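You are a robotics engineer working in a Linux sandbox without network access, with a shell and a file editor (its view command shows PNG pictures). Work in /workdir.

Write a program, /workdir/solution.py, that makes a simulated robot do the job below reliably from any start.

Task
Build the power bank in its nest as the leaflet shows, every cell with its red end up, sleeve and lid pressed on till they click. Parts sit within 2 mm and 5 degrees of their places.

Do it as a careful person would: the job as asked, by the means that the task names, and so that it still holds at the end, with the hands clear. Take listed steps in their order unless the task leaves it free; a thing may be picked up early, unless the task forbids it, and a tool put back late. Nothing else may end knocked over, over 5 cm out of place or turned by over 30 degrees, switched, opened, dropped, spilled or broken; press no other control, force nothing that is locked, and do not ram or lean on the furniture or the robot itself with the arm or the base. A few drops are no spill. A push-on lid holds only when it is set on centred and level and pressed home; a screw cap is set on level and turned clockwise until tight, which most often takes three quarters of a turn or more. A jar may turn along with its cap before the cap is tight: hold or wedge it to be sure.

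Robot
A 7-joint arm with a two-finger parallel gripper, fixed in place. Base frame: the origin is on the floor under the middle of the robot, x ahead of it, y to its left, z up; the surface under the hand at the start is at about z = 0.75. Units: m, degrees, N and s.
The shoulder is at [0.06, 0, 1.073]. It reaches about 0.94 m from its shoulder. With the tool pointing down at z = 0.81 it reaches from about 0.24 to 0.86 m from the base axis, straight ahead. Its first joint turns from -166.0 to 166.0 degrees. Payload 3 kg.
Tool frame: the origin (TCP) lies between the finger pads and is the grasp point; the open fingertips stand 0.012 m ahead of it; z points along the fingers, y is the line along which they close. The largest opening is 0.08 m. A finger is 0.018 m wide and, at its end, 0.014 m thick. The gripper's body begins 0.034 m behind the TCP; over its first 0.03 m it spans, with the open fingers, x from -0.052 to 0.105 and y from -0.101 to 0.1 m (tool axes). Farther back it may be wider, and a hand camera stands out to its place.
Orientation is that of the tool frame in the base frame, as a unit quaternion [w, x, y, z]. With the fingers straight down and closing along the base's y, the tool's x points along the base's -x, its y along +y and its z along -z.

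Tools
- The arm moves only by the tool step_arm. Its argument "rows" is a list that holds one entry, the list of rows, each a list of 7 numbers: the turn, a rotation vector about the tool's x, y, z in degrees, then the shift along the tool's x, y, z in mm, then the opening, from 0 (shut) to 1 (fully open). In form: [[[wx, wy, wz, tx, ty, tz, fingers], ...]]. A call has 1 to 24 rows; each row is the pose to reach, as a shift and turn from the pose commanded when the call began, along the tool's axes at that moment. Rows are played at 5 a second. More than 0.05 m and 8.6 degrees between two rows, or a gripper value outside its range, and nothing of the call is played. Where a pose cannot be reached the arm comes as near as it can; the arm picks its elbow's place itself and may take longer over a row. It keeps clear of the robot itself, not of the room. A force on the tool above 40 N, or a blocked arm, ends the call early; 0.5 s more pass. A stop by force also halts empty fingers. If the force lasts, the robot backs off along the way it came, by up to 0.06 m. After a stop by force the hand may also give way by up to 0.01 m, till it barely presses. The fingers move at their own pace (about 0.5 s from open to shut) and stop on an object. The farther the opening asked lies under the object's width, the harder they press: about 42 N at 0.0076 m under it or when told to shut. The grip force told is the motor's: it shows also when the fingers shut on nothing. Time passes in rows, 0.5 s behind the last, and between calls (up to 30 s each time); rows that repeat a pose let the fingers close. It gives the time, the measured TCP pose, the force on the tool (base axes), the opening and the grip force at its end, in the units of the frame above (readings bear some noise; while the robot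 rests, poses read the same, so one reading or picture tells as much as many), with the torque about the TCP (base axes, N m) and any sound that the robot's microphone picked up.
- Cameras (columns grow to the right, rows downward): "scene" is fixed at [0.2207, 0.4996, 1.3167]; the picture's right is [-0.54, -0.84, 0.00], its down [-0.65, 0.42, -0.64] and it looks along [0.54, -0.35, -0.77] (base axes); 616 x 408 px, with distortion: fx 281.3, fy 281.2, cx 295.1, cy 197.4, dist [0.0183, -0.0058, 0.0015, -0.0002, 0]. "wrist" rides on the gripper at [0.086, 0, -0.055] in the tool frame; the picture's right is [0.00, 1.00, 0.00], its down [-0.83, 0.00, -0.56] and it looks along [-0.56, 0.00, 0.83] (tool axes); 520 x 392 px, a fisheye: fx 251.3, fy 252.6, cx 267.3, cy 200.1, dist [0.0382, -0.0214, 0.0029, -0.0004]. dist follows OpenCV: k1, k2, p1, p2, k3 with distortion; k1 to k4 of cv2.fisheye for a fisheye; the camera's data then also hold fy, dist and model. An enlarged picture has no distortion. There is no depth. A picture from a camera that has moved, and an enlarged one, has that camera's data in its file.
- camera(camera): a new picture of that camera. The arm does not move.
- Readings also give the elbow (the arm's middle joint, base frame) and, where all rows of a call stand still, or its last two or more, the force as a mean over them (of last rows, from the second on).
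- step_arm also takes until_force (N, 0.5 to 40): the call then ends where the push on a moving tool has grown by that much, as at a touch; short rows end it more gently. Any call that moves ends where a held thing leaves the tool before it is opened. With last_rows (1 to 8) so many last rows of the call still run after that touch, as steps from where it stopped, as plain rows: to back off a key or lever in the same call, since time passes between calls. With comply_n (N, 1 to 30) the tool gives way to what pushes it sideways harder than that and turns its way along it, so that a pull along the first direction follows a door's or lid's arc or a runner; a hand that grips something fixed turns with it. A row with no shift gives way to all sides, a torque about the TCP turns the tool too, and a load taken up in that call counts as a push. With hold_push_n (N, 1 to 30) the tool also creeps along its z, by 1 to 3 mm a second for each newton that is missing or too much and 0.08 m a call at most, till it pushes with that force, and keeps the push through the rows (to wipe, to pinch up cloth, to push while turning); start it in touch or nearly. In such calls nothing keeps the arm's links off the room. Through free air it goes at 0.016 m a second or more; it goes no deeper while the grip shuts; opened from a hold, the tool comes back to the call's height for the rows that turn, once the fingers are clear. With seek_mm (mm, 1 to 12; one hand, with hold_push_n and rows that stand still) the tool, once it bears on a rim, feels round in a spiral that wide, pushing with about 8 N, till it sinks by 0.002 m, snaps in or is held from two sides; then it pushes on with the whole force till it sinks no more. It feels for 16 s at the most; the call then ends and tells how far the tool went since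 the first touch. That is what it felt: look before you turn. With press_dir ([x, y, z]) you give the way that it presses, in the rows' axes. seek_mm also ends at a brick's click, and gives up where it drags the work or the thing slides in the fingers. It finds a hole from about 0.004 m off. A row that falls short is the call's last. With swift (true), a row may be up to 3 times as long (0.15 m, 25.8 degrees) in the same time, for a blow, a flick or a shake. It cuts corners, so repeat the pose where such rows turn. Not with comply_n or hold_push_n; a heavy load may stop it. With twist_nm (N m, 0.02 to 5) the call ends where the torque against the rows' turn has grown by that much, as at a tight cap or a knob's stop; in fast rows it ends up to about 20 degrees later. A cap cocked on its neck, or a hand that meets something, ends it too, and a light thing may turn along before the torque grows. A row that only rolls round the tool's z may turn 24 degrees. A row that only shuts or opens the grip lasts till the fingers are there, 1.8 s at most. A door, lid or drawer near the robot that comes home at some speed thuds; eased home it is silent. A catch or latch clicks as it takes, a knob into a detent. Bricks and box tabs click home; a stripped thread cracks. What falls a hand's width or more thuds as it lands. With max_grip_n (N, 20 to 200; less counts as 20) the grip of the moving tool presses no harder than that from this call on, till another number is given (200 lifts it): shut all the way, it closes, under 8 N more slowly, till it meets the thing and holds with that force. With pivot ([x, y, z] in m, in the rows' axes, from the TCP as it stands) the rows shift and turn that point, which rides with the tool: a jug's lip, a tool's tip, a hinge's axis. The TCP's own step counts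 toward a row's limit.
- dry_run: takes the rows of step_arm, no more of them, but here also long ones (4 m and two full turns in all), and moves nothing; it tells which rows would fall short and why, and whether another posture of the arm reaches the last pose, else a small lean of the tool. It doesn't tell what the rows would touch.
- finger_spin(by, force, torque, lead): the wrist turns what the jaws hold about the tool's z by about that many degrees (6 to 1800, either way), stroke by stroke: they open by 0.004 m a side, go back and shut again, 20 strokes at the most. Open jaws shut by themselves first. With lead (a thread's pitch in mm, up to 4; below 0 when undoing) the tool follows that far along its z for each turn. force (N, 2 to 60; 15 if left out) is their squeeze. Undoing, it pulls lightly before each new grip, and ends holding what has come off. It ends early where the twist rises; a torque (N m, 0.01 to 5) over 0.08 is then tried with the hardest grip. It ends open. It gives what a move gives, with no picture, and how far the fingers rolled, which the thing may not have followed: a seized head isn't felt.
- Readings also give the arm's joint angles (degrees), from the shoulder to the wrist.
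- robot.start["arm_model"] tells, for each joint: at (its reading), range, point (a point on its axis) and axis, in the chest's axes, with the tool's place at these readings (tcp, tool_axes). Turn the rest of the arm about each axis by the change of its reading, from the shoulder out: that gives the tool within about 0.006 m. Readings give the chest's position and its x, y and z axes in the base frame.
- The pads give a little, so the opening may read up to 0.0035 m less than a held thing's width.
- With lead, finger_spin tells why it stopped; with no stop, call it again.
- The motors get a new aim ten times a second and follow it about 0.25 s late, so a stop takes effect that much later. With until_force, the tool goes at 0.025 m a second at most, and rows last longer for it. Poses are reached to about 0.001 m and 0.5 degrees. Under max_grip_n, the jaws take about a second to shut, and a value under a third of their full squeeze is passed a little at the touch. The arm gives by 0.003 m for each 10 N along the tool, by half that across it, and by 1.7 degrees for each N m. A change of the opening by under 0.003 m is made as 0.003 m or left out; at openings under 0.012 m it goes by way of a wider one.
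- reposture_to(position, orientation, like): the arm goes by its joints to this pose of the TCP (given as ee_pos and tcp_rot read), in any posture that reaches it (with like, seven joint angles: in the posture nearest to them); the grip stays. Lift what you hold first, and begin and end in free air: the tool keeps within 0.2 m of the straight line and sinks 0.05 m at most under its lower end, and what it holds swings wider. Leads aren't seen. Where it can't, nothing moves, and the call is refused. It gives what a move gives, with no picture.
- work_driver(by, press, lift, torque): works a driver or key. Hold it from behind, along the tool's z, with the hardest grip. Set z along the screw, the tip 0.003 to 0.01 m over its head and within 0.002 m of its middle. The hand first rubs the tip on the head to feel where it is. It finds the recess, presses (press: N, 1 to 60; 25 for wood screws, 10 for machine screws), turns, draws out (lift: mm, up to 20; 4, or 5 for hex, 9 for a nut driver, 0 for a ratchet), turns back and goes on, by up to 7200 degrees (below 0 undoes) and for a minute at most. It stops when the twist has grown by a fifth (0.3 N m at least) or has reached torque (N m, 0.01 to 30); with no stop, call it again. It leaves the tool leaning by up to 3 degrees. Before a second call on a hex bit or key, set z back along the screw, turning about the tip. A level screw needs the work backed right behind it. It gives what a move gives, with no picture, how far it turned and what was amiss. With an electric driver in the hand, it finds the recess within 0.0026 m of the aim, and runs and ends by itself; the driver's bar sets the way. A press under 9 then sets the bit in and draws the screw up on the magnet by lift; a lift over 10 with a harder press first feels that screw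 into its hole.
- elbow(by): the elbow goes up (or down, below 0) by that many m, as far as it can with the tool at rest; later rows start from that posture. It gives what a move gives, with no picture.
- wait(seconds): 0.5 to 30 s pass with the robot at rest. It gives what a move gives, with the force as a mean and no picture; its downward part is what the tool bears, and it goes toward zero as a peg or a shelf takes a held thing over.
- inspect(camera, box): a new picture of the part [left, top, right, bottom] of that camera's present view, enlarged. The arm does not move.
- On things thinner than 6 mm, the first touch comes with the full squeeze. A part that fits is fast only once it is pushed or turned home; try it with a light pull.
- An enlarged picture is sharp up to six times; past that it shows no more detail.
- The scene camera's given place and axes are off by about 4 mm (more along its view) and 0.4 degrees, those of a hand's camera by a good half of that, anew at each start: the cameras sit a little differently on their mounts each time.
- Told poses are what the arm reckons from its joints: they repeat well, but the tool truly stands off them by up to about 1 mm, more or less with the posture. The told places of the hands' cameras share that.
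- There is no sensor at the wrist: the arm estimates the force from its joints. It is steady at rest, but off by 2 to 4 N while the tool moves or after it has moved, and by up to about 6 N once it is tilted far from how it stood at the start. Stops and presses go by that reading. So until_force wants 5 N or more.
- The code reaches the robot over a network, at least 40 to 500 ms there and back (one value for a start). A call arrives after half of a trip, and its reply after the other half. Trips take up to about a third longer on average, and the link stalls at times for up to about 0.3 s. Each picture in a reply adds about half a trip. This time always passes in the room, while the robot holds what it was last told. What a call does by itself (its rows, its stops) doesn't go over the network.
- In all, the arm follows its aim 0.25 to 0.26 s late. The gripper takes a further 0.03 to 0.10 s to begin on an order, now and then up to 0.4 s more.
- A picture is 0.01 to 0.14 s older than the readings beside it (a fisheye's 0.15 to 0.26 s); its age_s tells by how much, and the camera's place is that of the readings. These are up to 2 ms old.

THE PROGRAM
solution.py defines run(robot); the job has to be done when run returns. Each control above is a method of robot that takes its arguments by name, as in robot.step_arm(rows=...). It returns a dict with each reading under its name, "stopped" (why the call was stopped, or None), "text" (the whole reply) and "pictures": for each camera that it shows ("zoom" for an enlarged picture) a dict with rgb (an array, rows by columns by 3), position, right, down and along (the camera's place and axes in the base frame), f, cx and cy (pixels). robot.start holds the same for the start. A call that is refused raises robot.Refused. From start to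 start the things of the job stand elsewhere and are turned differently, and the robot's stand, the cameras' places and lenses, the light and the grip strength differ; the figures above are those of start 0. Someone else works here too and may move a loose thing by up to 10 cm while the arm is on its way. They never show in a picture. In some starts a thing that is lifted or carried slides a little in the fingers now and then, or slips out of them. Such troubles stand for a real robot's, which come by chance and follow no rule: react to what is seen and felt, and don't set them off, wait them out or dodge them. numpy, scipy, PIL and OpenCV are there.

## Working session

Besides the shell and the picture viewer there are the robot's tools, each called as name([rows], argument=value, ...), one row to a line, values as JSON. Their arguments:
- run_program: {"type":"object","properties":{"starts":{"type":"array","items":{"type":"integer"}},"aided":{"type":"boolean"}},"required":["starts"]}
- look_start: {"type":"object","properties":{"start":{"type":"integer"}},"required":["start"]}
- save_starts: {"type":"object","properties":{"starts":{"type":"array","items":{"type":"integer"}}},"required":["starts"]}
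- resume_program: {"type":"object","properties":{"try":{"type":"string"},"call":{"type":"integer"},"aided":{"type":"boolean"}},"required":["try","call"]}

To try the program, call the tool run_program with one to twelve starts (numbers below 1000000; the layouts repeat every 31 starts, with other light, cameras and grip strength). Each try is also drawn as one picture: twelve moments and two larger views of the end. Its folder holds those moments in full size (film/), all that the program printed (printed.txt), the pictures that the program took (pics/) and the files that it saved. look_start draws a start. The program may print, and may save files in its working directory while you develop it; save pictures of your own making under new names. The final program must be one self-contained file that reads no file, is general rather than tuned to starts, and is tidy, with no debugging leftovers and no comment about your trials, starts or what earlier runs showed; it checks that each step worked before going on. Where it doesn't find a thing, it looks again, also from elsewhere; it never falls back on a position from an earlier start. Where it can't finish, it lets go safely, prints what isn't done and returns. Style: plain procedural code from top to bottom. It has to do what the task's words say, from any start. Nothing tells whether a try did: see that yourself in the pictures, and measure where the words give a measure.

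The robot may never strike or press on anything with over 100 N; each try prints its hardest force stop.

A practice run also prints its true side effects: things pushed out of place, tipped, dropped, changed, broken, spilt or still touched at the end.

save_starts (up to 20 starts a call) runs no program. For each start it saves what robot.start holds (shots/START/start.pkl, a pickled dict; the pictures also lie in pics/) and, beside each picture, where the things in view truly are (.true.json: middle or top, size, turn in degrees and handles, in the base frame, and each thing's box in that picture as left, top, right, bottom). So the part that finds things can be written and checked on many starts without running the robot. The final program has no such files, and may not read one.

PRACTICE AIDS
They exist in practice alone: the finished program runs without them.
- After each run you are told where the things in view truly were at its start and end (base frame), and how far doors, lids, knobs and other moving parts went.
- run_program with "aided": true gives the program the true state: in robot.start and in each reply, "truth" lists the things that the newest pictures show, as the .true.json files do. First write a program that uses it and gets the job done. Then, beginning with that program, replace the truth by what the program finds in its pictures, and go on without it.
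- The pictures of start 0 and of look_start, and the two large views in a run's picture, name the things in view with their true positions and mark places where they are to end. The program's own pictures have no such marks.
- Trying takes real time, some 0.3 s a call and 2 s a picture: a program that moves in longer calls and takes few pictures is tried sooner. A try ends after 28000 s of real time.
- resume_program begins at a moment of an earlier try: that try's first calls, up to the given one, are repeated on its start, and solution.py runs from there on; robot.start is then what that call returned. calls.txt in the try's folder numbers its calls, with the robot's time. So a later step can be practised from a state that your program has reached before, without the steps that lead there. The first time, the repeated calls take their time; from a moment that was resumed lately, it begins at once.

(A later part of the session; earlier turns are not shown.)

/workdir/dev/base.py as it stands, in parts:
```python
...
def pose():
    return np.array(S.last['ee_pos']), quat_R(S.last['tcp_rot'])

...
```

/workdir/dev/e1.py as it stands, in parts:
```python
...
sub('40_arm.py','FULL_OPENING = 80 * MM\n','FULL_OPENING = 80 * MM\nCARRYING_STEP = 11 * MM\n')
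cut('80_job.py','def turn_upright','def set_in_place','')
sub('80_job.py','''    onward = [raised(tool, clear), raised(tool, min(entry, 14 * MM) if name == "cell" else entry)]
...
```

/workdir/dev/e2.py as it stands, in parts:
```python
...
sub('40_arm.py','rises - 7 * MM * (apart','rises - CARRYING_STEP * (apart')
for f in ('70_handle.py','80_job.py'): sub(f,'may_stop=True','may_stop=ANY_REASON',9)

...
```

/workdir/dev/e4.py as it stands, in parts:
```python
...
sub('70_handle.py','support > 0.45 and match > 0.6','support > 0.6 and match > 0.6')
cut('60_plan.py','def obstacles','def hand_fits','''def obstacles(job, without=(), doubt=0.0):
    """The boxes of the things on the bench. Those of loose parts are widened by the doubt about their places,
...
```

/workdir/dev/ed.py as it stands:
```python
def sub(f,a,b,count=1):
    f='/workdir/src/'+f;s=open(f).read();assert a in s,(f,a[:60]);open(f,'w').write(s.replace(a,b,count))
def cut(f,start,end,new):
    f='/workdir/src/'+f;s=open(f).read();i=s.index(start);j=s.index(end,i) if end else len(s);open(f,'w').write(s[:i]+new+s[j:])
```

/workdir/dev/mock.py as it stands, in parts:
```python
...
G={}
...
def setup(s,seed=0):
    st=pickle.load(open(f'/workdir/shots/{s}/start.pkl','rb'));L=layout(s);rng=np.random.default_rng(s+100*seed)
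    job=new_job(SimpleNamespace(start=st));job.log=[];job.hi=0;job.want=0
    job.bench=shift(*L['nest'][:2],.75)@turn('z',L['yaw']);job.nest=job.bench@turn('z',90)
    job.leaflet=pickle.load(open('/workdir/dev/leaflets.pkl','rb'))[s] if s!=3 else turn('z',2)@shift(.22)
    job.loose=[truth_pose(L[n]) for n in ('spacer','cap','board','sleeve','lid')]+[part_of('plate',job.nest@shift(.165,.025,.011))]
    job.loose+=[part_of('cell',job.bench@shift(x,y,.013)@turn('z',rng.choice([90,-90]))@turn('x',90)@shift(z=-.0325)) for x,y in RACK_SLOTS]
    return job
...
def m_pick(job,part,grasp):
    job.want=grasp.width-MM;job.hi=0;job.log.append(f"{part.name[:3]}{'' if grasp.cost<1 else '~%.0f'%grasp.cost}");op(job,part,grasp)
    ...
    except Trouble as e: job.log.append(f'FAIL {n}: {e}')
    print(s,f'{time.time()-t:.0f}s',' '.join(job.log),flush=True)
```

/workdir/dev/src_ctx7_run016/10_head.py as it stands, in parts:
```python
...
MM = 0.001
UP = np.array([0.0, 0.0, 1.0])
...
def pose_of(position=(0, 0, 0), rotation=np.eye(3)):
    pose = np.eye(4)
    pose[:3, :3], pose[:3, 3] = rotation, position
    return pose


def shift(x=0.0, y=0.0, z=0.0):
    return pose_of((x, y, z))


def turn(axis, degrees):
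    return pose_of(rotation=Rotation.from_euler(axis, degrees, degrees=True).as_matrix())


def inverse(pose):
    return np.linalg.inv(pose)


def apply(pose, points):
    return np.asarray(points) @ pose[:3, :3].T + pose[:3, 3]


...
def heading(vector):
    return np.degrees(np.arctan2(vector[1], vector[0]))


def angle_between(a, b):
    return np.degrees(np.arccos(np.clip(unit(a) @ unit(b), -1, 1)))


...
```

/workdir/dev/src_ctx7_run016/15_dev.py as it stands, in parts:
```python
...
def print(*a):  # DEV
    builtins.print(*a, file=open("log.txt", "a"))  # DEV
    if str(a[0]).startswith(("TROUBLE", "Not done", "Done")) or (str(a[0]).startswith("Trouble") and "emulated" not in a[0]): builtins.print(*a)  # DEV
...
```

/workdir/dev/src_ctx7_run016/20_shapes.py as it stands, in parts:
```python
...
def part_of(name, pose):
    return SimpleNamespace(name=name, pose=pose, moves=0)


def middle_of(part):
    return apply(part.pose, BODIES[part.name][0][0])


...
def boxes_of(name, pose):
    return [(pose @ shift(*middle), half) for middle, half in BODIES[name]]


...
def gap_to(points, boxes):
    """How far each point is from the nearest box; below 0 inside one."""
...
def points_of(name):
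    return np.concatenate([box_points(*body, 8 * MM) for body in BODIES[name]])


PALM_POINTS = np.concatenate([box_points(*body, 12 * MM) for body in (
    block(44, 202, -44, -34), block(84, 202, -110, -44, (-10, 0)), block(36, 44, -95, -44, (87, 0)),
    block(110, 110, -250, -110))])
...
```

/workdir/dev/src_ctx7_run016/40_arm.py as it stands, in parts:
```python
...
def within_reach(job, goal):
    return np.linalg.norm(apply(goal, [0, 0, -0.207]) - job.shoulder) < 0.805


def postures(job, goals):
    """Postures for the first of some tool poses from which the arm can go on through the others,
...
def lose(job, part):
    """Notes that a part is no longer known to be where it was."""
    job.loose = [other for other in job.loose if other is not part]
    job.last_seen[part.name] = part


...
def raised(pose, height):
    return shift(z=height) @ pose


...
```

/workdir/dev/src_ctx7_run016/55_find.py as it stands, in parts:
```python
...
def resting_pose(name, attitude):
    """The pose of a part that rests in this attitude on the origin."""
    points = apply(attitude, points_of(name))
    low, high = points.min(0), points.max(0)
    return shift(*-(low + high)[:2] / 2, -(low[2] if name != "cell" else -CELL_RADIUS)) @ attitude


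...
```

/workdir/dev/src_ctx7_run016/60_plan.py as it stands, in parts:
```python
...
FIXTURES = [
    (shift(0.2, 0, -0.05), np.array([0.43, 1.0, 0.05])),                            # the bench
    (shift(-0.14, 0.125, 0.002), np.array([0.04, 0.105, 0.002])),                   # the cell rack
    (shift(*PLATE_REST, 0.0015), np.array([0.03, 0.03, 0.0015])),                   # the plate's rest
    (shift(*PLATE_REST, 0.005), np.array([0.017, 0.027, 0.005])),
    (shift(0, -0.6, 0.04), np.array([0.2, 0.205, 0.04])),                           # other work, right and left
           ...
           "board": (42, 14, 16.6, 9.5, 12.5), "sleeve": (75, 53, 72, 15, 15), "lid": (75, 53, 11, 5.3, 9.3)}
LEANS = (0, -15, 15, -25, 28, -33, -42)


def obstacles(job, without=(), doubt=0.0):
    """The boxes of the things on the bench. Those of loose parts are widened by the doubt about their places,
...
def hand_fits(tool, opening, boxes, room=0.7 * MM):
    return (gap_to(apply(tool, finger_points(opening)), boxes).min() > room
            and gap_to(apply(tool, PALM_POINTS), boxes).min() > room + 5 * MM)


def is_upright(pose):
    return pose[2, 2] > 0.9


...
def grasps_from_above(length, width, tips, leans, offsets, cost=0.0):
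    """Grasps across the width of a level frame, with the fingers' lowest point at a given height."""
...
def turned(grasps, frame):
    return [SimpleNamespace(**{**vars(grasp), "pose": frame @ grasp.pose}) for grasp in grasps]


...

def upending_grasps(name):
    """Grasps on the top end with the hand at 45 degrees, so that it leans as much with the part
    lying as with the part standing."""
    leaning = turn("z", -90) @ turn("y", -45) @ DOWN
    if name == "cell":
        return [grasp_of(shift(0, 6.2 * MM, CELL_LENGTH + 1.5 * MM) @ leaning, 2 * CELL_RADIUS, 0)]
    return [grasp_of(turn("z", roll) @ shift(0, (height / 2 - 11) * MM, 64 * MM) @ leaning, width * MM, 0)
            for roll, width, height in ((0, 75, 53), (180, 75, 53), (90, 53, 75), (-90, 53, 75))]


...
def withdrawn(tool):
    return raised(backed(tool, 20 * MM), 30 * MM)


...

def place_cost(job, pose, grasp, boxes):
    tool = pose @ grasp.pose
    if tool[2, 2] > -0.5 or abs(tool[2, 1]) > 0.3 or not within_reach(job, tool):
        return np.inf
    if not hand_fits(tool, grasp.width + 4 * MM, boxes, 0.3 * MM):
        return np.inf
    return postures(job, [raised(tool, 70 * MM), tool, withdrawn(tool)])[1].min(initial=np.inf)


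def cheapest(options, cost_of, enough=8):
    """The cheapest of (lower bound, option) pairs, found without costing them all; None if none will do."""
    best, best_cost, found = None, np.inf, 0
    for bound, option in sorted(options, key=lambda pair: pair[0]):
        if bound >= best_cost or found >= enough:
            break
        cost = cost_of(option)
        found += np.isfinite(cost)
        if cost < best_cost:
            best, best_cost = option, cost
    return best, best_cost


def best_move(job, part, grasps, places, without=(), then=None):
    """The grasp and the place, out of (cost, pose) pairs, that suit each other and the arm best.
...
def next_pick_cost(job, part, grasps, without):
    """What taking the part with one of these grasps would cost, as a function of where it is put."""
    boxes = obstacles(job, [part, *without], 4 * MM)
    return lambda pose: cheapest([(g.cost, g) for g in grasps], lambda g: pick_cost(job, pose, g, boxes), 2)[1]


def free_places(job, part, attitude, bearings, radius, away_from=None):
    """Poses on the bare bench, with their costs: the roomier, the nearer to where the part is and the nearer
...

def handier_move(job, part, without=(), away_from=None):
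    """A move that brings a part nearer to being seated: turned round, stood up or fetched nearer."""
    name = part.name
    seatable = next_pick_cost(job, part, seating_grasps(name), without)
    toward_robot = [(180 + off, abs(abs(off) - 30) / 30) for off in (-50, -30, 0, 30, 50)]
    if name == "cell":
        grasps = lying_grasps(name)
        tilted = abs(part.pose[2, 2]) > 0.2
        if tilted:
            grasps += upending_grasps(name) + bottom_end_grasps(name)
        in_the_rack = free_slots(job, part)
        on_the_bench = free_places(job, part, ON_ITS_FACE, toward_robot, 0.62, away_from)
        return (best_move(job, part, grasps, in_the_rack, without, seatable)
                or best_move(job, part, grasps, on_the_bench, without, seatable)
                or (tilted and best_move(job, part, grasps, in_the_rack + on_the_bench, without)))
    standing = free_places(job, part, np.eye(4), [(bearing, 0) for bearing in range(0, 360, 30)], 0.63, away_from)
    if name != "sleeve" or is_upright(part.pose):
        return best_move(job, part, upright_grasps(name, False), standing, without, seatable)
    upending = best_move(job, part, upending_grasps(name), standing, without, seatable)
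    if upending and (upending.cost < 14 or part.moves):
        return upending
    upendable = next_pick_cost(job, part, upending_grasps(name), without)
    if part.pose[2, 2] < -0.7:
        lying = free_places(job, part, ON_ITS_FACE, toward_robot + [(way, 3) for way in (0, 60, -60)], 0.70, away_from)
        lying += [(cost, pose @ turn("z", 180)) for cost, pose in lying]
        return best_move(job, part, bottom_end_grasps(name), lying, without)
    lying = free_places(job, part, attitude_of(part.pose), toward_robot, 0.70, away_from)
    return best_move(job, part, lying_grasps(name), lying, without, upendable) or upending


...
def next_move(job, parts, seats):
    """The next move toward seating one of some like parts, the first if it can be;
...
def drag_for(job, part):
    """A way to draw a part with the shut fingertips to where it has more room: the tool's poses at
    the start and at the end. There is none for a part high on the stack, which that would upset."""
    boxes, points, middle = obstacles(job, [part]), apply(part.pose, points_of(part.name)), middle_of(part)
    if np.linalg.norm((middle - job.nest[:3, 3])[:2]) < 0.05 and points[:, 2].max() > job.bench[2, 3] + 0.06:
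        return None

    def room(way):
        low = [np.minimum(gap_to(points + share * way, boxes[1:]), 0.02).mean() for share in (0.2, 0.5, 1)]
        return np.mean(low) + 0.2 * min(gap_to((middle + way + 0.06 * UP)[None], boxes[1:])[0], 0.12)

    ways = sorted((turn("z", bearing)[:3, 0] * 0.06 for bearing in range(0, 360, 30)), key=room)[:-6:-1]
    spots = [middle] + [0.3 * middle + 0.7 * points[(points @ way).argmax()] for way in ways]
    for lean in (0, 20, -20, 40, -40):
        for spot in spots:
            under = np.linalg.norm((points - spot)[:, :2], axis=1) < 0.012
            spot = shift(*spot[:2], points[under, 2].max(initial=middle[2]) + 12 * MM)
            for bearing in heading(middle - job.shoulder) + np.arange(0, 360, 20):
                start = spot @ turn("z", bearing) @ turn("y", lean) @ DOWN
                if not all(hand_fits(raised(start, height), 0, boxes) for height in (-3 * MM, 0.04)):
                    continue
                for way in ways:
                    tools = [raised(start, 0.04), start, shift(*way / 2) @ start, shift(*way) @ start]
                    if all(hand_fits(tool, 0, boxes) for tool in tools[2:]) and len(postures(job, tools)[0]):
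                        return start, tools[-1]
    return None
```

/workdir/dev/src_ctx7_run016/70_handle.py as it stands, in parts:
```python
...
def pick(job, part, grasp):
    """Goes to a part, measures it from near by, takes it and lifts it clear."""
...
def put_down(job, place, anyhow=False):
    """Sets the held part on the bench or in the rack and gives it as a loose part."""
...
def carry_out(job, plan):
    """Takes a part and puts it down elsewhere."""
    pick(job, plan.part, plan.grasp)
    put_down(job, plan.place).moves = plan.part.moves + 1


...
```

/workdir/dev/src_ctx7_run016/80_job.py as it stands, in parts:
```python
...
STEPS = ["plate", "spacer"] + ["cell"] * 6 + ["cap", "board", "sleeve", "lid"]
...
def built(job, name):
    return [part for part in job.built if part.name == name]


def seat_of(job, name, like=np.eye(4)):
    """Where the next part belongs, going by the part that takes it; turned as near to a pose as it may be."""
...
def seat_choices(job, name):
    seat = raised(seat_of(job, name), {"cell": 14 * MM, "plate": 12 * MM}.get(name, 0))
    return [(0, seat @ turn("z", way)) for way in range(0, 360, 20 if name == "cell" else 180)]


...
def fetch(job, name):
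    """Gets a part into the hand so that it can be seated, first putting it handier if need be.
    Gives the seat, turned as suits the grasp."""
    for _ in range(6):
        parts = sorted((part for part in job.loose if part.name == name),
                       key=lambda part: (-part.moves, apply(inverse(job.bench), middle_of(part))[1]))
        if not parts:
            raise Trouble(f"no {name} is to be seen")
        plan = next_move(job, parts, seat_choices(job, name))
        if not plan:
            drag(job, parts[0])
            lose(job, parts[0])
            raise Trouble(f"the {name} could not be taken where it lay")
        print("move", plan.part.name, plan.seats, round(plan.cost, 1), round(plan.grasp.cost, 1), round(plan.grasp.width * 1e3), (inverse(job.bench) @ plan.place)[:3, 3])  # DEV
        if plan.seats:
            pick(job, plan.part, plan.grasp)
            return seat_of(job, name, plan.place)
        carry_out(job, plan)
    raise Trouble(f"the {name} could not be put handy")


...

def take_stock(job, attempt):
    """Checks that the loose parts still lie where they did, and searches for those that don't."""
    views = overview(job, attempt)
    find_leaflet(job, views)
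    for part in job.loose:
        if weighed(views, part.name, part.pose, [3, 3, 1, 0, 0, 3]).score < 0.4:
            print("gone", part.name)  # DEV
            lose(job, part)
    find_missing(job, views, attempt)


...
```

```bash
cd /workdir/dev; cat > /tmp/e.py <<'EOF'
from ed import *
sub('60_plan.py','''LEANS = (0, -15, 15, -25, 28, -33, -42)
''','''# The same for a flat part that has fallen over: its length, its width and the height of the middle of its sides.
SIDES = {"plate": (69, 47, 0.8), "spacer": (69, 47, 10), "cap": (69, 47, 6), "board": (56, 36, 0.6),
         "lid": (75, 53, 8.2)}
LEANS = (0, -15, 15, -25, 28, -33, -42)
''')
sub('60_plan.py','''def upending_grasps(name):''','''def fallen_grasps(part, leans):
    """Grasps from above, near either edge, on the sides of a flat part that lies any way up."""
    length, width, height = np.array(SIDES[part.name]) * MM
    floor, grasps = apply(part.pose, points_of(part.name))[:, 2].min(), []
    for way, along, across in ((0, length, width), (90, width, length)):
        frame = part.pose @ turn("z", way) @ shift(z=height)
        spots = apply(frame, [[side * (along / 2 - 8 * MM), 0, 0] for side in (-1, 1)])
        level = turn("z", heading(frame[:3, 1]) - 90) @ turn("x", 90 - angle_between(frame[:3, 1], UP))
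        for spot in spots[spots[:, 2] > spots[:, 2].max() - 8 * MM]:
            from_above = grasps_from_above(along, across, max(-8 * MM, floor + 1.5 * MM - spot[2]), leans, [0])
            grasps += turned(from_above, inverse(part.pose) @ shift(*spot) @ level)
    for grasp in grasps:
        grasp.feels = part.name == "plate" and abs(part.pose[2, 2]) > 0.99
    body = boxes_of(part.name, np.eye(4))
    return [grasp for grasp in grasps if gap_to(apply(grasp.pose, PALM_POINTS), body).min() > 4 * MM]


def upending_grasps(name):''')
sub('60_plan.py','''def handier_move(job, part, without=(), away_from=None):''','''def righting_move(job, part, without, away_from):
    """A move that turns a fallen flat part as far toward upright as the hand can, to be let go on an edge;
    or else one that lays it where that can be done. The board has only one edge that it stays on."""
    grasps, bearings = fallen_grasps(part, LEANS + (-46,)), [(bearing, 0) for bearing in range(0, 360, 30)]
    for tilt, axes in ((0, "x"), (30, "xy"), (55, "xy"), (128, "x") if part.name == "board" else (80, "xy")):
        if 15 < angle_between(part.pose[:3, 2], UP) - tilt < 105:
            places = [place for axis in axes for angle in {tilt, -tilt}
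                      for place in free_places(job, part, turn(axis, angle), bearings, 0.6, away_from)]
            plan = best_move(job, part, grasps, places, without)
            if plan:
                return plan
    places = free_places(job, part, pose_of(rotation=part.pose[:3, :3]), bearings, 0.6, away_from)
    return best_move(job, part, grasps, places, without, next_pick_cost(job, part, fallen_grasps(part, [-46]), without))


def handier_move(job, part, without=(), away_from=None):''')
sub('60_plan.py','''    name = part.name
    seatable = next_pick_cost''','''    name = part.name
    if name in SIDES and not is_upright(part.pose):
        return righting_move(job, part, without, away_from)
    seatable = next_pick_cost''')
sub('60_plan.py','''    if tool[2, 2] > -0.5 or abs(tool[2, 1]) > 0.3 or not within_reach(job, tool):
        return np.inf
    if not hand_fits(tool, grasp.width + 4 * MM''','''    if tool[2, 2] > -0.5 or abs(tool[2, 1]) > 0.3 or not within_reach(job, tool):
        return np.inf
    if not hand_fits(tool, grasp.width + 4 * MM''')
sub('60_plan.py','''    ways = sorted((turn("z", bearing)[:3, 0] * 0.06 for bearing in range(0, 360, 30)), key=room)[:-6:-1]
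''','''    ways = [turn("z", bearing)[:3, 0] * 0.06 for bearing in range(0, 360, 30)]
    ways = sorted((way for way in ways if apply(inverse(job.bench), middle + way)[0] > -0.17), key=room)[:-6:-1]
''')
sub('70_handle.py','''    """Takes a part and puts it down elsewhere."""
    pick(job, plan.part, plan.grasp)
    put_down(job, plan.place).moves = plan.part.moves + 1
''','''    """Takes a part and puts it down elsewhere. One that was let go on an edge is searched for anew."""
    pick(job, plan.part, plan.grasp)
    part = put_down(job, plan.place)
    part.moves = plan.part.moves + 1
    if part.name in SIDES and not is_upright(part.pose):
        lose(job, part)
        take_stock(job, 0)
''')
sub('80_job.py','''    for _ in range(6):
        parts = sorted''','''    for _ in range(8):
        parts = sorted''')
EOF
PYTHONPATH=. python /tmp/e.py
cat > t34.py <<'EOF'
# planner on fallen flat parts
from mock import *
import mock
def tilt(p): return angle_between(p[:3,2],UP)
def rest(name,R,xy,job):
    P=pose_of(rotation=R);pts=apply(P,points_of(name));return shift(xy[0]-pts[:,0].mean(),xy[1]-pts[:,1].mean(),.75-pts[:,2].min())@P
for seed in map(int,sys.argv[1:]):
    rng=np.random.default_rng(seed);s=int(rng.integers(31));job=setup(s);name=['board','cap','lid','spacer','board','plate'][seed%6]
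    for n in STEPS[:STEPS.index(name)]:
        job.loose.remove(next(p for p in job.loose if p.name==n));job.built.append(part_of(n,seat_of(job,n)))
    part=next(p for p in job.loose if p.name==name)
    while True:
        b=[rng.uniform(-.15,.13),rng.uniform(-.2,.2),0]
        part.pose=rest(name,(turn('z',rng.uniform(0,360))@turn('x',180))[:3,:3],apply(job.bench,b),job)
        if gap_to(apply(part.pose,points_of(name)),obstacles(job,[part])[1:]).min()>.003: break
    t=time.time();out=f'{seed} s{s} {name} at {np.round(b[:2],2)}:'
    for i in range(7):
        part=next(p for p in job.loose if p.name==name)
        plan=next_move(job,[part],seat_choices(job,name))
        if not plan: out+=' NO PLAN';break
        if plan.seats: out+=' seat';break
        T=plan.part.pose@plan.grasp.pose;U=plan.place@plan.grasp.pose;a=tilt(plan.place)
        out+=f' [{plan.part.name[:3]} w{plan.grasp.width*1e3:.0f} {angle_between(T[:3,2],-UP)*-np.sign(T[2,0]):.0f}>{angle_between(U[:3,2],-UP)*-np.sign(U[2,0]):.0f} tilt {a:.0f} c{plan.cost:.0f}]'
        G['take_stock']=nop
        try: m_pick(job,plan.part,plan.grasp);new=put_down(job,plan.place)
        except Trouble as e: out+=f' TROUBLE {e}';break
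        new.moves=1
        if new.name==name and 1<a<100:
            ax=np.cross(new.pose[:3,2],UP);ax/=np.linalg.norm(ax);to=90 if a>70 and name in('spacer','cap') else 0
            new.pose=rest(name,Rotation.from_rotvec(ax*np.radians(a-to)).as_matrix()@new.pose[:3,:3],middle_of(new),job)
    print(out,f'{time.time()-t:.0f}s','SHORT'*('SHORT' in job.log),flush=True)
EOF
(timeout 560 python t34.py 0 1 2 3 4 5 6 7 8 > m1.txt 2>&1 & timeout 560 python t34.py 9 10 11 12 13 14 15 16 20 > m2.txt 2>&1; wait); cat m1.txt m2.txt
```

```text
0 s26 board at [-0.07 -0.18]: [boa w56 0>-52 tilt 128 c2] [boa w56 28>-45 tilt 55 c5] seat 33s 
1 s14 cap at [-0.11 -0.04]: [cap w47 0>0 tilt 180 c8] [cap w47 0>0 tilt 180 c6] [cap w47 0>0 tilt 180 c6] [cap w47 0>0 tilt 180 c7] [cap w69 0>0 tilt 180 c7] [cap w47 0>0 tilt 180 c6] [cap w47 -42>58 tilt 80 c14] 117s 
2 s25 lid at [-0.13 -0.09]: [lid w53 -42>58 tilt 80 c6] seat 11s 
3 s25 spacer at [ 0.02 -0.12]: [sle w75 0>-0 tilt 90 c1] [spa w69 15>15 tilt 180 c12] [spa w69 -46>54 tilt 80 c12] [spa w69 15>-45 tilt 30 c4] seat 82s 
4 s22 board at [ 0.1  -0.01]: [boa w36 -15>-15 tilt 180 c10] [boa w56 0>-52 tilt 128 c1] [boa w56 0>0 tilt 128 c6] [boa w56 28>-45 tilt 55 c5] seat 47s 
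5 s20 plate at [-0.13 -0.05]: [pla w47 0>0 tilt 180 c8] [pla w47 0>0 tilt 180 c6] [pla w47 0>0 tilt 180 c7] [pla w47 0>0 tilt 180 c6] [pla w47 0>0 tilt 180 c6] [pla w69 -46>54 tilt 80 c17] seat 56s 
6 s13 board at [0.13 0.05]: [boa w56 0>-52 tilt 128 c3] [boa w56 0>0 tilt 128 c7] [boa w56 0>0 tilt 128 c6] [boa w56 0>0 tilt 128 c6] [boa w56 0>0 tilt 128 c6] [boa w56 0>0 tilt 128 c6] [boa w56 0>0 tilt 128 c6] 151s 
7 s29 cap at [0.1  0.11]: [cap w47 15>15 tilt 180 c12] [cap w47 0>0 tilt 180 c7] [cap w47 0>0 tilt 180 c7] [cap w69 -46>54 tilt 80 c12] [cap w69 15>-45 tilt 30 c3] seat 61s 
9 s13 spacer at [0.05 0.17]: [spa w47 0>0 tilt 180 c10] [spa w47 -42>58 tilt 80 c13] [spa w47 0>-60 tilt 30 c1] seat 50s 
10 s24 board at [-0.01 -0.15]: [boa w56 15>-37 tilt 128 c2] [boa w56 0>0 tilt 128 c6] [boa w56 0>0 tilt 128 c6] [boa w56 0>0 tilt 128 c6] [boa w56 0>0 tilt 128 c6] [boa w56 0>0 tilt 128 c6] [boa w56 0>0 tilt 128 c6] 80s 
11 s4 plate at [-0.14 -0.08]: [pla w69 -42>58 tilt 80 c15] seat 7s 
12 s18 board at [ 0.12 -0.12]: [boa w56 0>-52 tilt 128 c2] [boa w56 0>0 tilt 128 c6] [boa w56 0>0 tilt 128 c6] [boa w56 0>0 tilt 128 c6] [boa w56 0>0 tilt 128 c6] [boa w56 0>0 tilt 128 c6] [boa w56 0>0 tilt 128 c6] 70s 
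13 s27 cap at [0.09 0.12]: [cap w47 0>0 tilt 180 c9] [cap w47 0>0 tilt 180 c6] [cap w47 0>0 tilt 180 c6] [cap w47 0>0 tilt 180 c6] [cap w47 0>0 tilt 180 c6] [cap w47 0>0 tilt 180 c6] [cap w47 0>0 tilt 180 c6] 104s 
14 s4 lid at [ 0.06 -0.17]: [lid w53 -46>54 tilt 80 c7] seat 11s 
15 s28 spacer at [0.07 0.14]: [spa w47 0>0 tilt 180 c10] [spa w47 0>0 tilt 180 c7] [spa w47 0>0 tilt 180 c7] [spa w47 0>0 tilt 180 c7] [spa w47 0>0 tilt 180 c7] [spa w47 0>0 tilt 180 c7] [spa w47 0>0 tilt 180 c7] 143s 
16 s16 board at [-0.03 -0.16]: [boa w36 -33>-33 tilt 180 c11] [boa w36 0>0 tilt 180 c6] [boa w36 0>0 tilt 180 c6] [boa w36 0>0 tilt 180 c6] [boa w36 0>0 tilt 180 c6] [boa w36 0>0 tilt 180 c6] [boa w36 0>0 tilt 180 c6] 68s 
20 s27 lid at [-0.02 -0.15]: [lid w53 -46>54 tilt 80 c11] seat 15s 
```

```bash
cd /workdir/dev; cat > /tmp/e.py <<'EOF'
from ed import *
cut('60_plan.py','def righting_move(','def handier_move(','''def righting_move(job, part, without, away_from):
    """A move that turns a fallen flat part as far toward upright as the hand can, to be let go on an edge;
    or else one that lays it where that can be done. The board first has to lean on its sockets."""
    grasps, bearings = fallen_grasps(part, LEANS + (-46,)), [(bearing, 0) for bearing in range(0, 360, 30)]
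    turns = [(axis, tilt) for tilt in (30, 55, 80) for axis in "xy"]
    turns = turns[:4] + [("x", 128)] if part.name == "board" else turns
    useful = []
    for attitude in [np.eye(4)] + [turn(axis, sign * tilt) for axis, tilt in turns for sign in (1, -1)]:
        if angle_between(attitude[:3, 2], UP) < angle_between(part.pose[:3, 2], UP) - 15:
            resting = resting_pose(part.name, attitude)
            fitting = [grasp for grasp in grasps if can_set_down(resting @ grasp.pose, grasp, FIXTURES[:1])]
            plan = best_move(job, part, fitting, free_places(job, part, attitude, bearings, 0.6, away_from), without)
            if plan:
                return plan
            useful += fitting
    places = free_places(job, part, pose_of(rotation=part.pose[:3, :3]), bearings, 0.6, away_from)
    return best_move(job, part, grasps, places, without, next_pick_cost(job, part, useful, without))


''')
cut('60_plan.py','def place_cost(','def cheapest(','''def can_set_down(tool, grasp, boxes):
    return tool[2, 2] < -0.5 and abs(tool[2, 1]) < 0.3 and hand_fits(tool, grasp.width + 4 * MM, boxes, 0.3 * MM)


def place_cost(job, pose, grasp, boxes):
    tool = pose @ grasp.pose
    if not within_reach(job, tool) or not can_set_down(tool, grasp, boxes):
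        return np.inf
    return postures(job, [raised(tool, 70 * MM), tool, withdrawn(tool)])[1].min(initial=np.inf)


''')
EOF
PYTHONPATH=. python /tmp/e.py; (timeout 560 python t34.py 0 1 2 3 4 5 6 7 8 > m1.txt 2>&1 & timeout 560 python t34.py 9 10 11 12 13 14 15 16 20 > m2.txt 2>&1; wait); cat m1.txt m2.txt
```

```text
0 s26 board at [-0.07 -0.18]: [boa w56 0>-52 tilt 128 c2] [boa w56 28>-45 tilt 55 c5] seat 18s 
1 s14 cap at [-0.11 -0.04]: NO PLAN 351s 
2 s25 lid at [-0.13 -0.09]: [lid w53 -46>54 tilt 80 c7] seat 13s 
3 s25 spacer at [ 0.02 -0.12]: NO PLAN 90s 
4 s22 board at [ 0.1  -0.01]: [boa w36 -15>-15 tilt 180 c4] [boa w56 0>-52 tilt 128 c1] [boa w56 0>0 tilt 128 c4] [boa w56 28>-45 tilt 55 c4] seat 39s 
9 s13 spacer at [0.05 0.17]: NO PLAN 110s 
10 s24 board at [-0.01 -0.15]: [boa w56 15>-37 tilt 128 c2] [boa w56 0>0 tilt 128 c4] [boa w56 28>-45 tilt 55 c4] seat 30s 
```

```bash
cd /workdir/dev; cat > /tmp/e.py <<'EOF'
from ed import *
sub('60_plan.py','for tilt in (30, 55, 80) for axis in "xy"]','for tilt in (30, 55, 82, 90) for axis in "xy"]')
sub('60_plan.py','[[side * (along / 2 - 8 * MM), 0, 0] for side in (-1, 1)]','[[side * (along / 2 - 5.5 * MM), 0, 0] for side in (-1, 1)]')
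EOF
PYTHONPATH=. python /tmp/e.py; (timeout 560 python t34.py 1 2 3 5 6 7 8 > m1.txt 2>&1 & timeout 560 python t34.py 9 11 12 13 14 15 16 20 > m2.txt 2>&1; wait); cat m1.txt m2.txt
```

```text
1 s14 cap at [-0.11 -0.04]: [cap w47 0>0 tilt 180 c8] [cap w47 -42>48 tilt 90 c7] [cap w47 15>-45 tilt 30 c3] seat 50s 
2 s25 lid at [-0.13 -0.09]: [lid w53 -46>52 tilt 82 c7] seat 13s 
3 s25 spacer at [ 0.02 -0.12]: [sle w75 0>-0 tilt 90 c1] [spa w69 15>15 tilt 180 c11] [spa w47 -42>48 tilt 90 c6] [spa w47 0>-60 tilt 30 c1] seat 124s 
5 s20 plate at [-0.13 -0.05]: [pla w47 0>0 tilt 180 c9] [pla w47 -46>52 tilt 82 c7] [sle w75 -45>45 tilt 0 c7] seat 56s 
6 s13 board at [0.13 0.05]: [boa w56 0>-52 tilt 128 c3] [boa w56 0>0 tilt 128 c3] [boa w56 15>-58 tilt 55 c4] seat 30s 
7 s29 cap at [0.1  0.11]: [cap w47 15>15 tilt 180 c12] [cap w47 -42>48 tilt 90 c6] [cap w47 15>-45 tilt 30 c5] seat 48s 
8 s22 lid at [ 0.13 -0.07]: [lid w75 0>0 tilt 180 c6] [lid w53 -46>52 tilt 82 c6] seat 25s 
9 s13 spacer at [0.05 0.17]: [spa w47 0>0 tilt 180 c8] [spa w47 -42>48 tilt 90 c6] [spa w47 0>-60 tilt 30 c1] seat 53s 
11 s4 plate at [-0.14 -0.08]: [pla w47 0>0 tilt 180 c8] [pla w47 -46>52 tilt 82 c9] seat 36s 
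12 s18 board at [ 0.12 -0.12]: [boa w56 0>-52 tilt 128 c2] [boa w56 0>0 tilt 128 c3] [boa w56 15>-58 tilt 55 c3] seat 26s 
13 s27 cap at [0.09 0.12]: [cap w47 0>0 tilt 180 c8] [cap w47 -46>52 tilt 82 c6] [cap w47 0>-60 tilt 30 c1] seat 55s 
14 s4 lid at [ 0.06 -0.17]: [lid w53 -46>52 tilt 82 c7] seat 14s 
15 s28 spacer at [0.07 0.14]: [spa w47 0>0 tilt 180 c10] [spa w47 -46>52 tilt 82 c7] [spa w47 0>-60 tilt 30 c1] seat 61s 
16 s16 board at [-0.03 -0.16]: [boa w36 15>15 tilt 180 c4] [boa w56 0>-52 tilt 128 c1] [boa w56 -15>-15 tilt 128 c5] [boa w56 15>-58 tilt 55 c4] seat 45s 
20 s27 lid at [-0.02 -0.15]: [lid w53 -46>52 tilt 82 c11] seat 13s 
```

```bash
cd /workdir; wc -l src/*.py; ls runs | tail -20; cat dev/build.sh; cat dev/resume.py
```

```text
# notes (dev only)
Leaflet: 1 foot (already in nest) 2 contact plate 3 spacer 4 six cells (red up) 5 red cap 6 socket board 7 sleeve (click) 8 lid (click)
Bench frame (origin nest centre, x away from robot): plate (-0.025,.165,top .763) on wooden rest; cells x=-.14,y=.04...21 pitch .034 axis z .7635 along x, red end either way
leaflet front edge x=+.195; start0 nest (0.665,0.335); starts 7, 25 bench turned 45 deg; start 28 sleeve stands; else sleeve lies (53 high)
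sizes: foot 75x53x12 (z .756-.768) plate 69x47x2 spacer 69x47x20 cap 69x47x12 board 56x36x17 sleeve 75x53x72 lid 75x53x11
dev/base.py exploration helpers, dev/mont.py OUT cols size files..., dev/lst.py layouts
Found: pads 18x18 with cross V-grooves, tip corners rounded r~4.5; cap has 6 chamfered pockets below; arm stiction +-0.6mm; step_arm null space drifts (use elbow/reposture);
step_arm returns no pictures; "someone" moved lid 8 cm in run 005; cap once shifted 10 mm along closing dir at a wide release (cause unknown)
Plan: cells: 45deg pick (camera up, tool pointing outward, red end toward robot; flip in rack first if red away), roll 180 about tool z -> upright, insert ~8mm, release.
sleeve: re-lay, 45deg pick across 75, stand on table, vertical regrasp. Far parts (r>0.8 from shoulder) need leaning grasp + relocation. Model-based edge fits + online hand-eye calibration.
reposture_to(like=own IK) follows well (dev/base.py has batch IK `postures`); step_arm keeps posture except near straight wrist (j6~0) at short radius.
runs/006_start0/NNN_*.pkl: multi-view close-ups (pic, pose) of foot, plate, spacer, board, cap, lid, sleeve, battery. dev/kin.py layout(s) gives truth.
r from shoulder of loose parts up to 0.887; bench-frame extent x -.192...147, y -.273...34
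dims: hole pitch 22, hole d19 chamfer to 21.3; cap pocket 57x37 (60x40 at top); block 42x14; lid flange ~5 + plug 6, slot 43x15; nest plate ~124x99 (z .756), frame 90x68; rails 2mm
capture range of all chamfers ~ +-1.4mm; reading noise ~0.15mm/0.06deg per picture
Final program is built from src/*.py by dev/build.sh (concatenation)
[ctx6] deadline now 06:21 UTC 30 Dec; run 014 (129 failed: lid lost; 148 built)
[ctx6] rests check loosened; run 015 = dev build, unaided, no stress, starts 200-211
run 015: 12/12 built unaided (dev build; backup dev/src_ctx6_run015). todo: look at 200 (board fingers met x4), 209, nudges; tidy; final
[ctx6] leaflet foot varies .14-.24 and +-11deg; hand body touched it in 200 -> find_leaflet added (job.leaflet in bench frame)
[ctx7] added approach (guarded descents), empty hand above 75mm layer, take_stock before each step; tidy renames
run 016 = dev build, unaided, starts 212-223
run 016: 12/12 built (dev build)
run 017 (224-235): 12/12 built (dev build same as 016)
run 018 = STRESS aided 240-247 (solution.py must be rebuilt after!)
run 018 stress: 3/8; board dropped from over the stack x4 (240,243,244,246), spacer (247) -> could not be taken; solution.py rebuilt as final
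[ctx7] added righting_move/fallen_grasps (dev/t34.py tests planner); good pre-righting source in dev/src_ctx7_run016
    71 src/10_head.py
    47 src/15_dev.py
   194 src/20_shapes.py
   210 src/30_fit.py
   257 src/40_arm.py
   109 src/50_look.py
   271 src/55_find.py
   174 src/57_search.py
   378 src/60_plan.py
   284 src/70_handle.py
   226 src/80_job.py
  2221 total
017_start224
017_start225
017_start226
017_start227
017_start228
017_start229
017_start230
017_start231
017_start232
017_start233
017_start234
017_start235
018_start240
018_start241
018_start242
018_start243
018_start244
018_start245
018_start246
018_start247
#!/bin/bash
# build.sh [final]: concatenates src into solution.py; final strips the "# DEV" lines
cd /workdir
if [ "$1" = final ]; then cat src/*.py | grep -v '# DEV$' > solution.py; else cat src/*.py > solution.py; fi
python3 -m py_compile solution.py && wc -l solution.py
# resume.py RUN clock : embeds the checkpoint in solution.py and prints the call number
import sys,glob,zlib,subprocess
run=glob.glob(f'/workdir/runs/{sys.argv[1]}*')[0];t=float(sys.argv[2])
subprocess.run(['/workdir/dev/build.sh'])
blob=zlib.compress(open(f'{run}/c{t:06.1f}.pkl','rb').read())
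s=open('/workdir/solution.py').read().replace('RESUME = None',f'import zlib; RESUME = zlib.decompress({blob!r})')
open('/workdir/solution.py','w').write(s)
print(run,[l.strip() for l in open(run+'/calls.txt') if l[0].isdigit() and abs(float(l.split()[1])-t)<0.06])
```

```bash
cd /workdir; cat src/10_head.py src/15_dev.py
```

```text
"""Builds the power bank in its nest: plate, spacer, six cells, cap, board, sleeve, lid.

Lengths are in metres unless they are multiplied by MM. A pose is a 4 x 4 matrix. A part's frame
lies in the middle of its underside, x along its long side and z up as it stands in the bank.
The bench frame lies on the bench under the nest, x toward the leaflet.
"""
from types import SimpleNamespace

import cv2
import numpy as np
from scipy import ndimage
from scipy.optimize import least_squares
from scipy.spatial.transform import Rotation

MM = 0.001
UP = np.array([0.0, 0.0, 1.0])


class Trouble(Exception):
    """A step did not work out; it may be tried again."""


# ---------------------------------------------------------------- poses

def pose_of(position=(0, 0, 0), rotation=np.eye(3)):
    pose = np.eye(4)
    pose[:3, :3], pose[:3, 3] = rotation, position
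    return pose


def shift(x=0.0, y=0.0, z=0.0):
    return pose_of((x, y, z))


def turn(axis, degrees):
    return pose_of(rotation=Rotation.from_euler(axis, degrees, degrees=True).as_matrix())


def inverse(pose):
    return np.linalg.inv(pose)


def apply(pose, points):
    return np.asarray(points) @ pose[:3, :3].T + pose[:3, 3]


def unit(vectors):
    return vectors / (np.linalg.norm(vectors, axis=-1, keepdims=True) + 1e-12)


def step_of(vector):
    """The pose of a shift and a rotation vector (radians)."""
    return pose_of(vector[:3], Rotation.from_rotvec(vector[3:]).as_matrix())


def vector_of(pose):
    return np.r_[pose[:3, 3], Rotation.from_matrix(pose[:3, :3]).as_rotvec()]


def heading(vector):
    return np.degrees(np.arctan2(vector[1], vector[0]))


def angle_between(a, b):
    return np.degrees(np.arccos(np.clip(unit(a) @ unit(b), -1, 1)))


def distance(a, b):
    return np.linalg.norm(a[:3, 3] - b[:3, 3])


import pickle, builtins  # DEV
def print(*a):  # DEV
    builtins.print(*a, file=open("log.txt", "a"))  # DEV
    if str(a[0]).startswith(("TROUBLE", "Not done", "Done")) or (str(a[0]).startswith("Trouble") and "emulated" not in a[0]): builtins.print(*a)  # DEV
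np.set_printoptions(precision=3, suppress=True, linewidth=200)  # DEV
def log(job, kind, goal):  # DEV
    r = job.reply; extra = {k: v for k, v in r.items() if 'sound' in k or 'heard' in k}  # DEV
    open("moves.txt", "a").write(f"{r['clock']} {kind} {r['ee_pos']} err {((job.tool[:3,3]-goal[:3,3])*1e3).round(1)} F {r['contact_force']} open {r['opening']} q {job.joints.round().astype(int)} {(r['stopped'] or '')[:70]} {extra or ''}\n")  # DEV
    if extra: print("SOUND", r['clock'], extra)  # DEV
def note(name, pose, support, before=None):  # DEV
    before = pose if before is None else before  # DEV
    print(f"  fit {name} {pose[:3,3].round(4).tolist()} d {((pose[:3,3]-before[:3,3])*1e3).round(1)} {np.degrees(vector_of(pose @ inverse(before))[3:]).round(1)} s {support:.2f}")  # DEV
def keep_view(job, picture, view):  # DEV
    job.count = getattr(job, "count", 0) + 1  # DEV
    state = {k: getattr(job, k, None) for k in ("held", "loose", "built", "correction", "mount", "nest", "bench", "opening", "tool", "leaflet")}  # DEV
    pickle.dump(dict(pic={**picture, "rgb": cv2.imencode(".jpg", picture["rgb"][..., ::-1], [cv2.IMWRITE_JPEG_QUALITY, 97, cv2.IMWRITE_JPEG_SAMPLING_FACTOR, cv2.IMWRITE_JPEG_SAMPLING_FACTOR_444])[1]}, state=state, clock=job.reply["clock"], truth=job.picture_truth), open(f"v{job.count:03d}.pkl", "wb"))  # DEV
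    job.seen = getattr(job, "seen", [])[-60:] + list(job.picture_truth or [])  # DEV
    open("log.txt", "a").write(f"  view {job.count} t={job.reply['clock']}\n")  # DEV
def checkpoint(job, name):  # DEV
    print("=====", name, job.reply["clock"])  # DEV
    state = {k: v for k, v in vars(job).items() if k not in ("robot", "reply")}; state["lens"] = SimpleNamespace(**{**vars(job.lens), "image": job.lens.image.astype(np.uint8) * 0})  # DEV
    pickle.dump(state, open(f"c{job.reply['clock']:06.1f}.pkl", "wb"))  # DEV
RESUME = None  # DEV
def compare(job):  # DEV
    things = {tuple(t["centre"]): t for t in job.seen}.values(); out = ""  # DEV
    for p in job.loose:  # DEV
        ts = [t for t in things if t["name"].endswith(p.name) and (p.name != "cell" or "battery" in t["name"])]  # DEV
        if ts:  # DEV
            t = min(ts, key=lambda t: np.linalg.norm(t["centre"] - middle_of(p))); axis = p.pose[:3, 0] if is_upright(p.pose) else np.cross(UP, p.pose[:3, 2])  # DEV
            out += f" {p.name[:3]} {np.linalg.norm((t['centre'] - middle_of(p))[:2]) * 1e3:.0f}/{(heading(axis) - t['yaw'] + 90) % (360 if p.name == 'sleeve' else 180) - 90:.0f}"  # DEV
    print("errors", out)  # DEV
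STRESS = 0  # DEV
def stress_now(job, chance):  # DEV
    if not hasattr(job, "rng"): job.rng, job.slips = np.random.default_rng(int(abs(job.nest[0, 3]) * 1e7) % 100000), {}  # DEV
    if not STRESS or not job.held or getattr(job, "stressing", 0) or job.slips.get(job.held.name, 0) >= (4 if job.held.name == "cell" else 1) or job.rng.random() > chance * STRESS: return False  # DEV
    job.slips[job.held.name] = job.slips.get(job.held.name, 0) + 1; job.stressing = 1; return True  # DEV
def stress_rows(job, rows, carrying):  # DEV
    if job.held and np.linalg.norm(rows[-1, 3:6]) > 4 and len(rows) > 3 and stress_now(job, 0.22 if carrying else 0.04):  # DEV
        k = job.rng.integers(0, len(rows) - 2); rows = rows[:k + 3].copy(); rows[k:, 6] = min(1, (job.held.width + 10 * MM) / FULL_OPENING)  # DEV
    return rows  # DEV
def stress_drop(job):  # DEV
    if not getattr(job, "stressing", 0): return  # DEV
    p = inverse(job.bench) @ job.tool @ job.held.pose; print("TROUBLE (stress)", job.held.name, (p[:3, 3] * 1e3).round(), "z", p[:3, 2].round(1), job.reply["clock"]); job.stressing = 0  # DEV
    held, job.held = job.held, None; job.fingers = min(FULL_OPENING, held.width + 10 * MM); move(job, raised(job.aim, 0.05), 20 * MM); lose(job, part_of(held.name, job.bench @ p)); set_fingers(job, 0)  # DEV
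    raise Trouble(f"the {held.name} slipped out of the fingers (emulated)")  # DEV
def keep_study(job, name, point, near, count):  # DEV
    pickle.dump(dict(name=name, point=point, near=near, views=list(range(job.count - count + 1, job.count + 1))), open(f"s{job.count:03d}.pkl", "wb"))  # DEV
```

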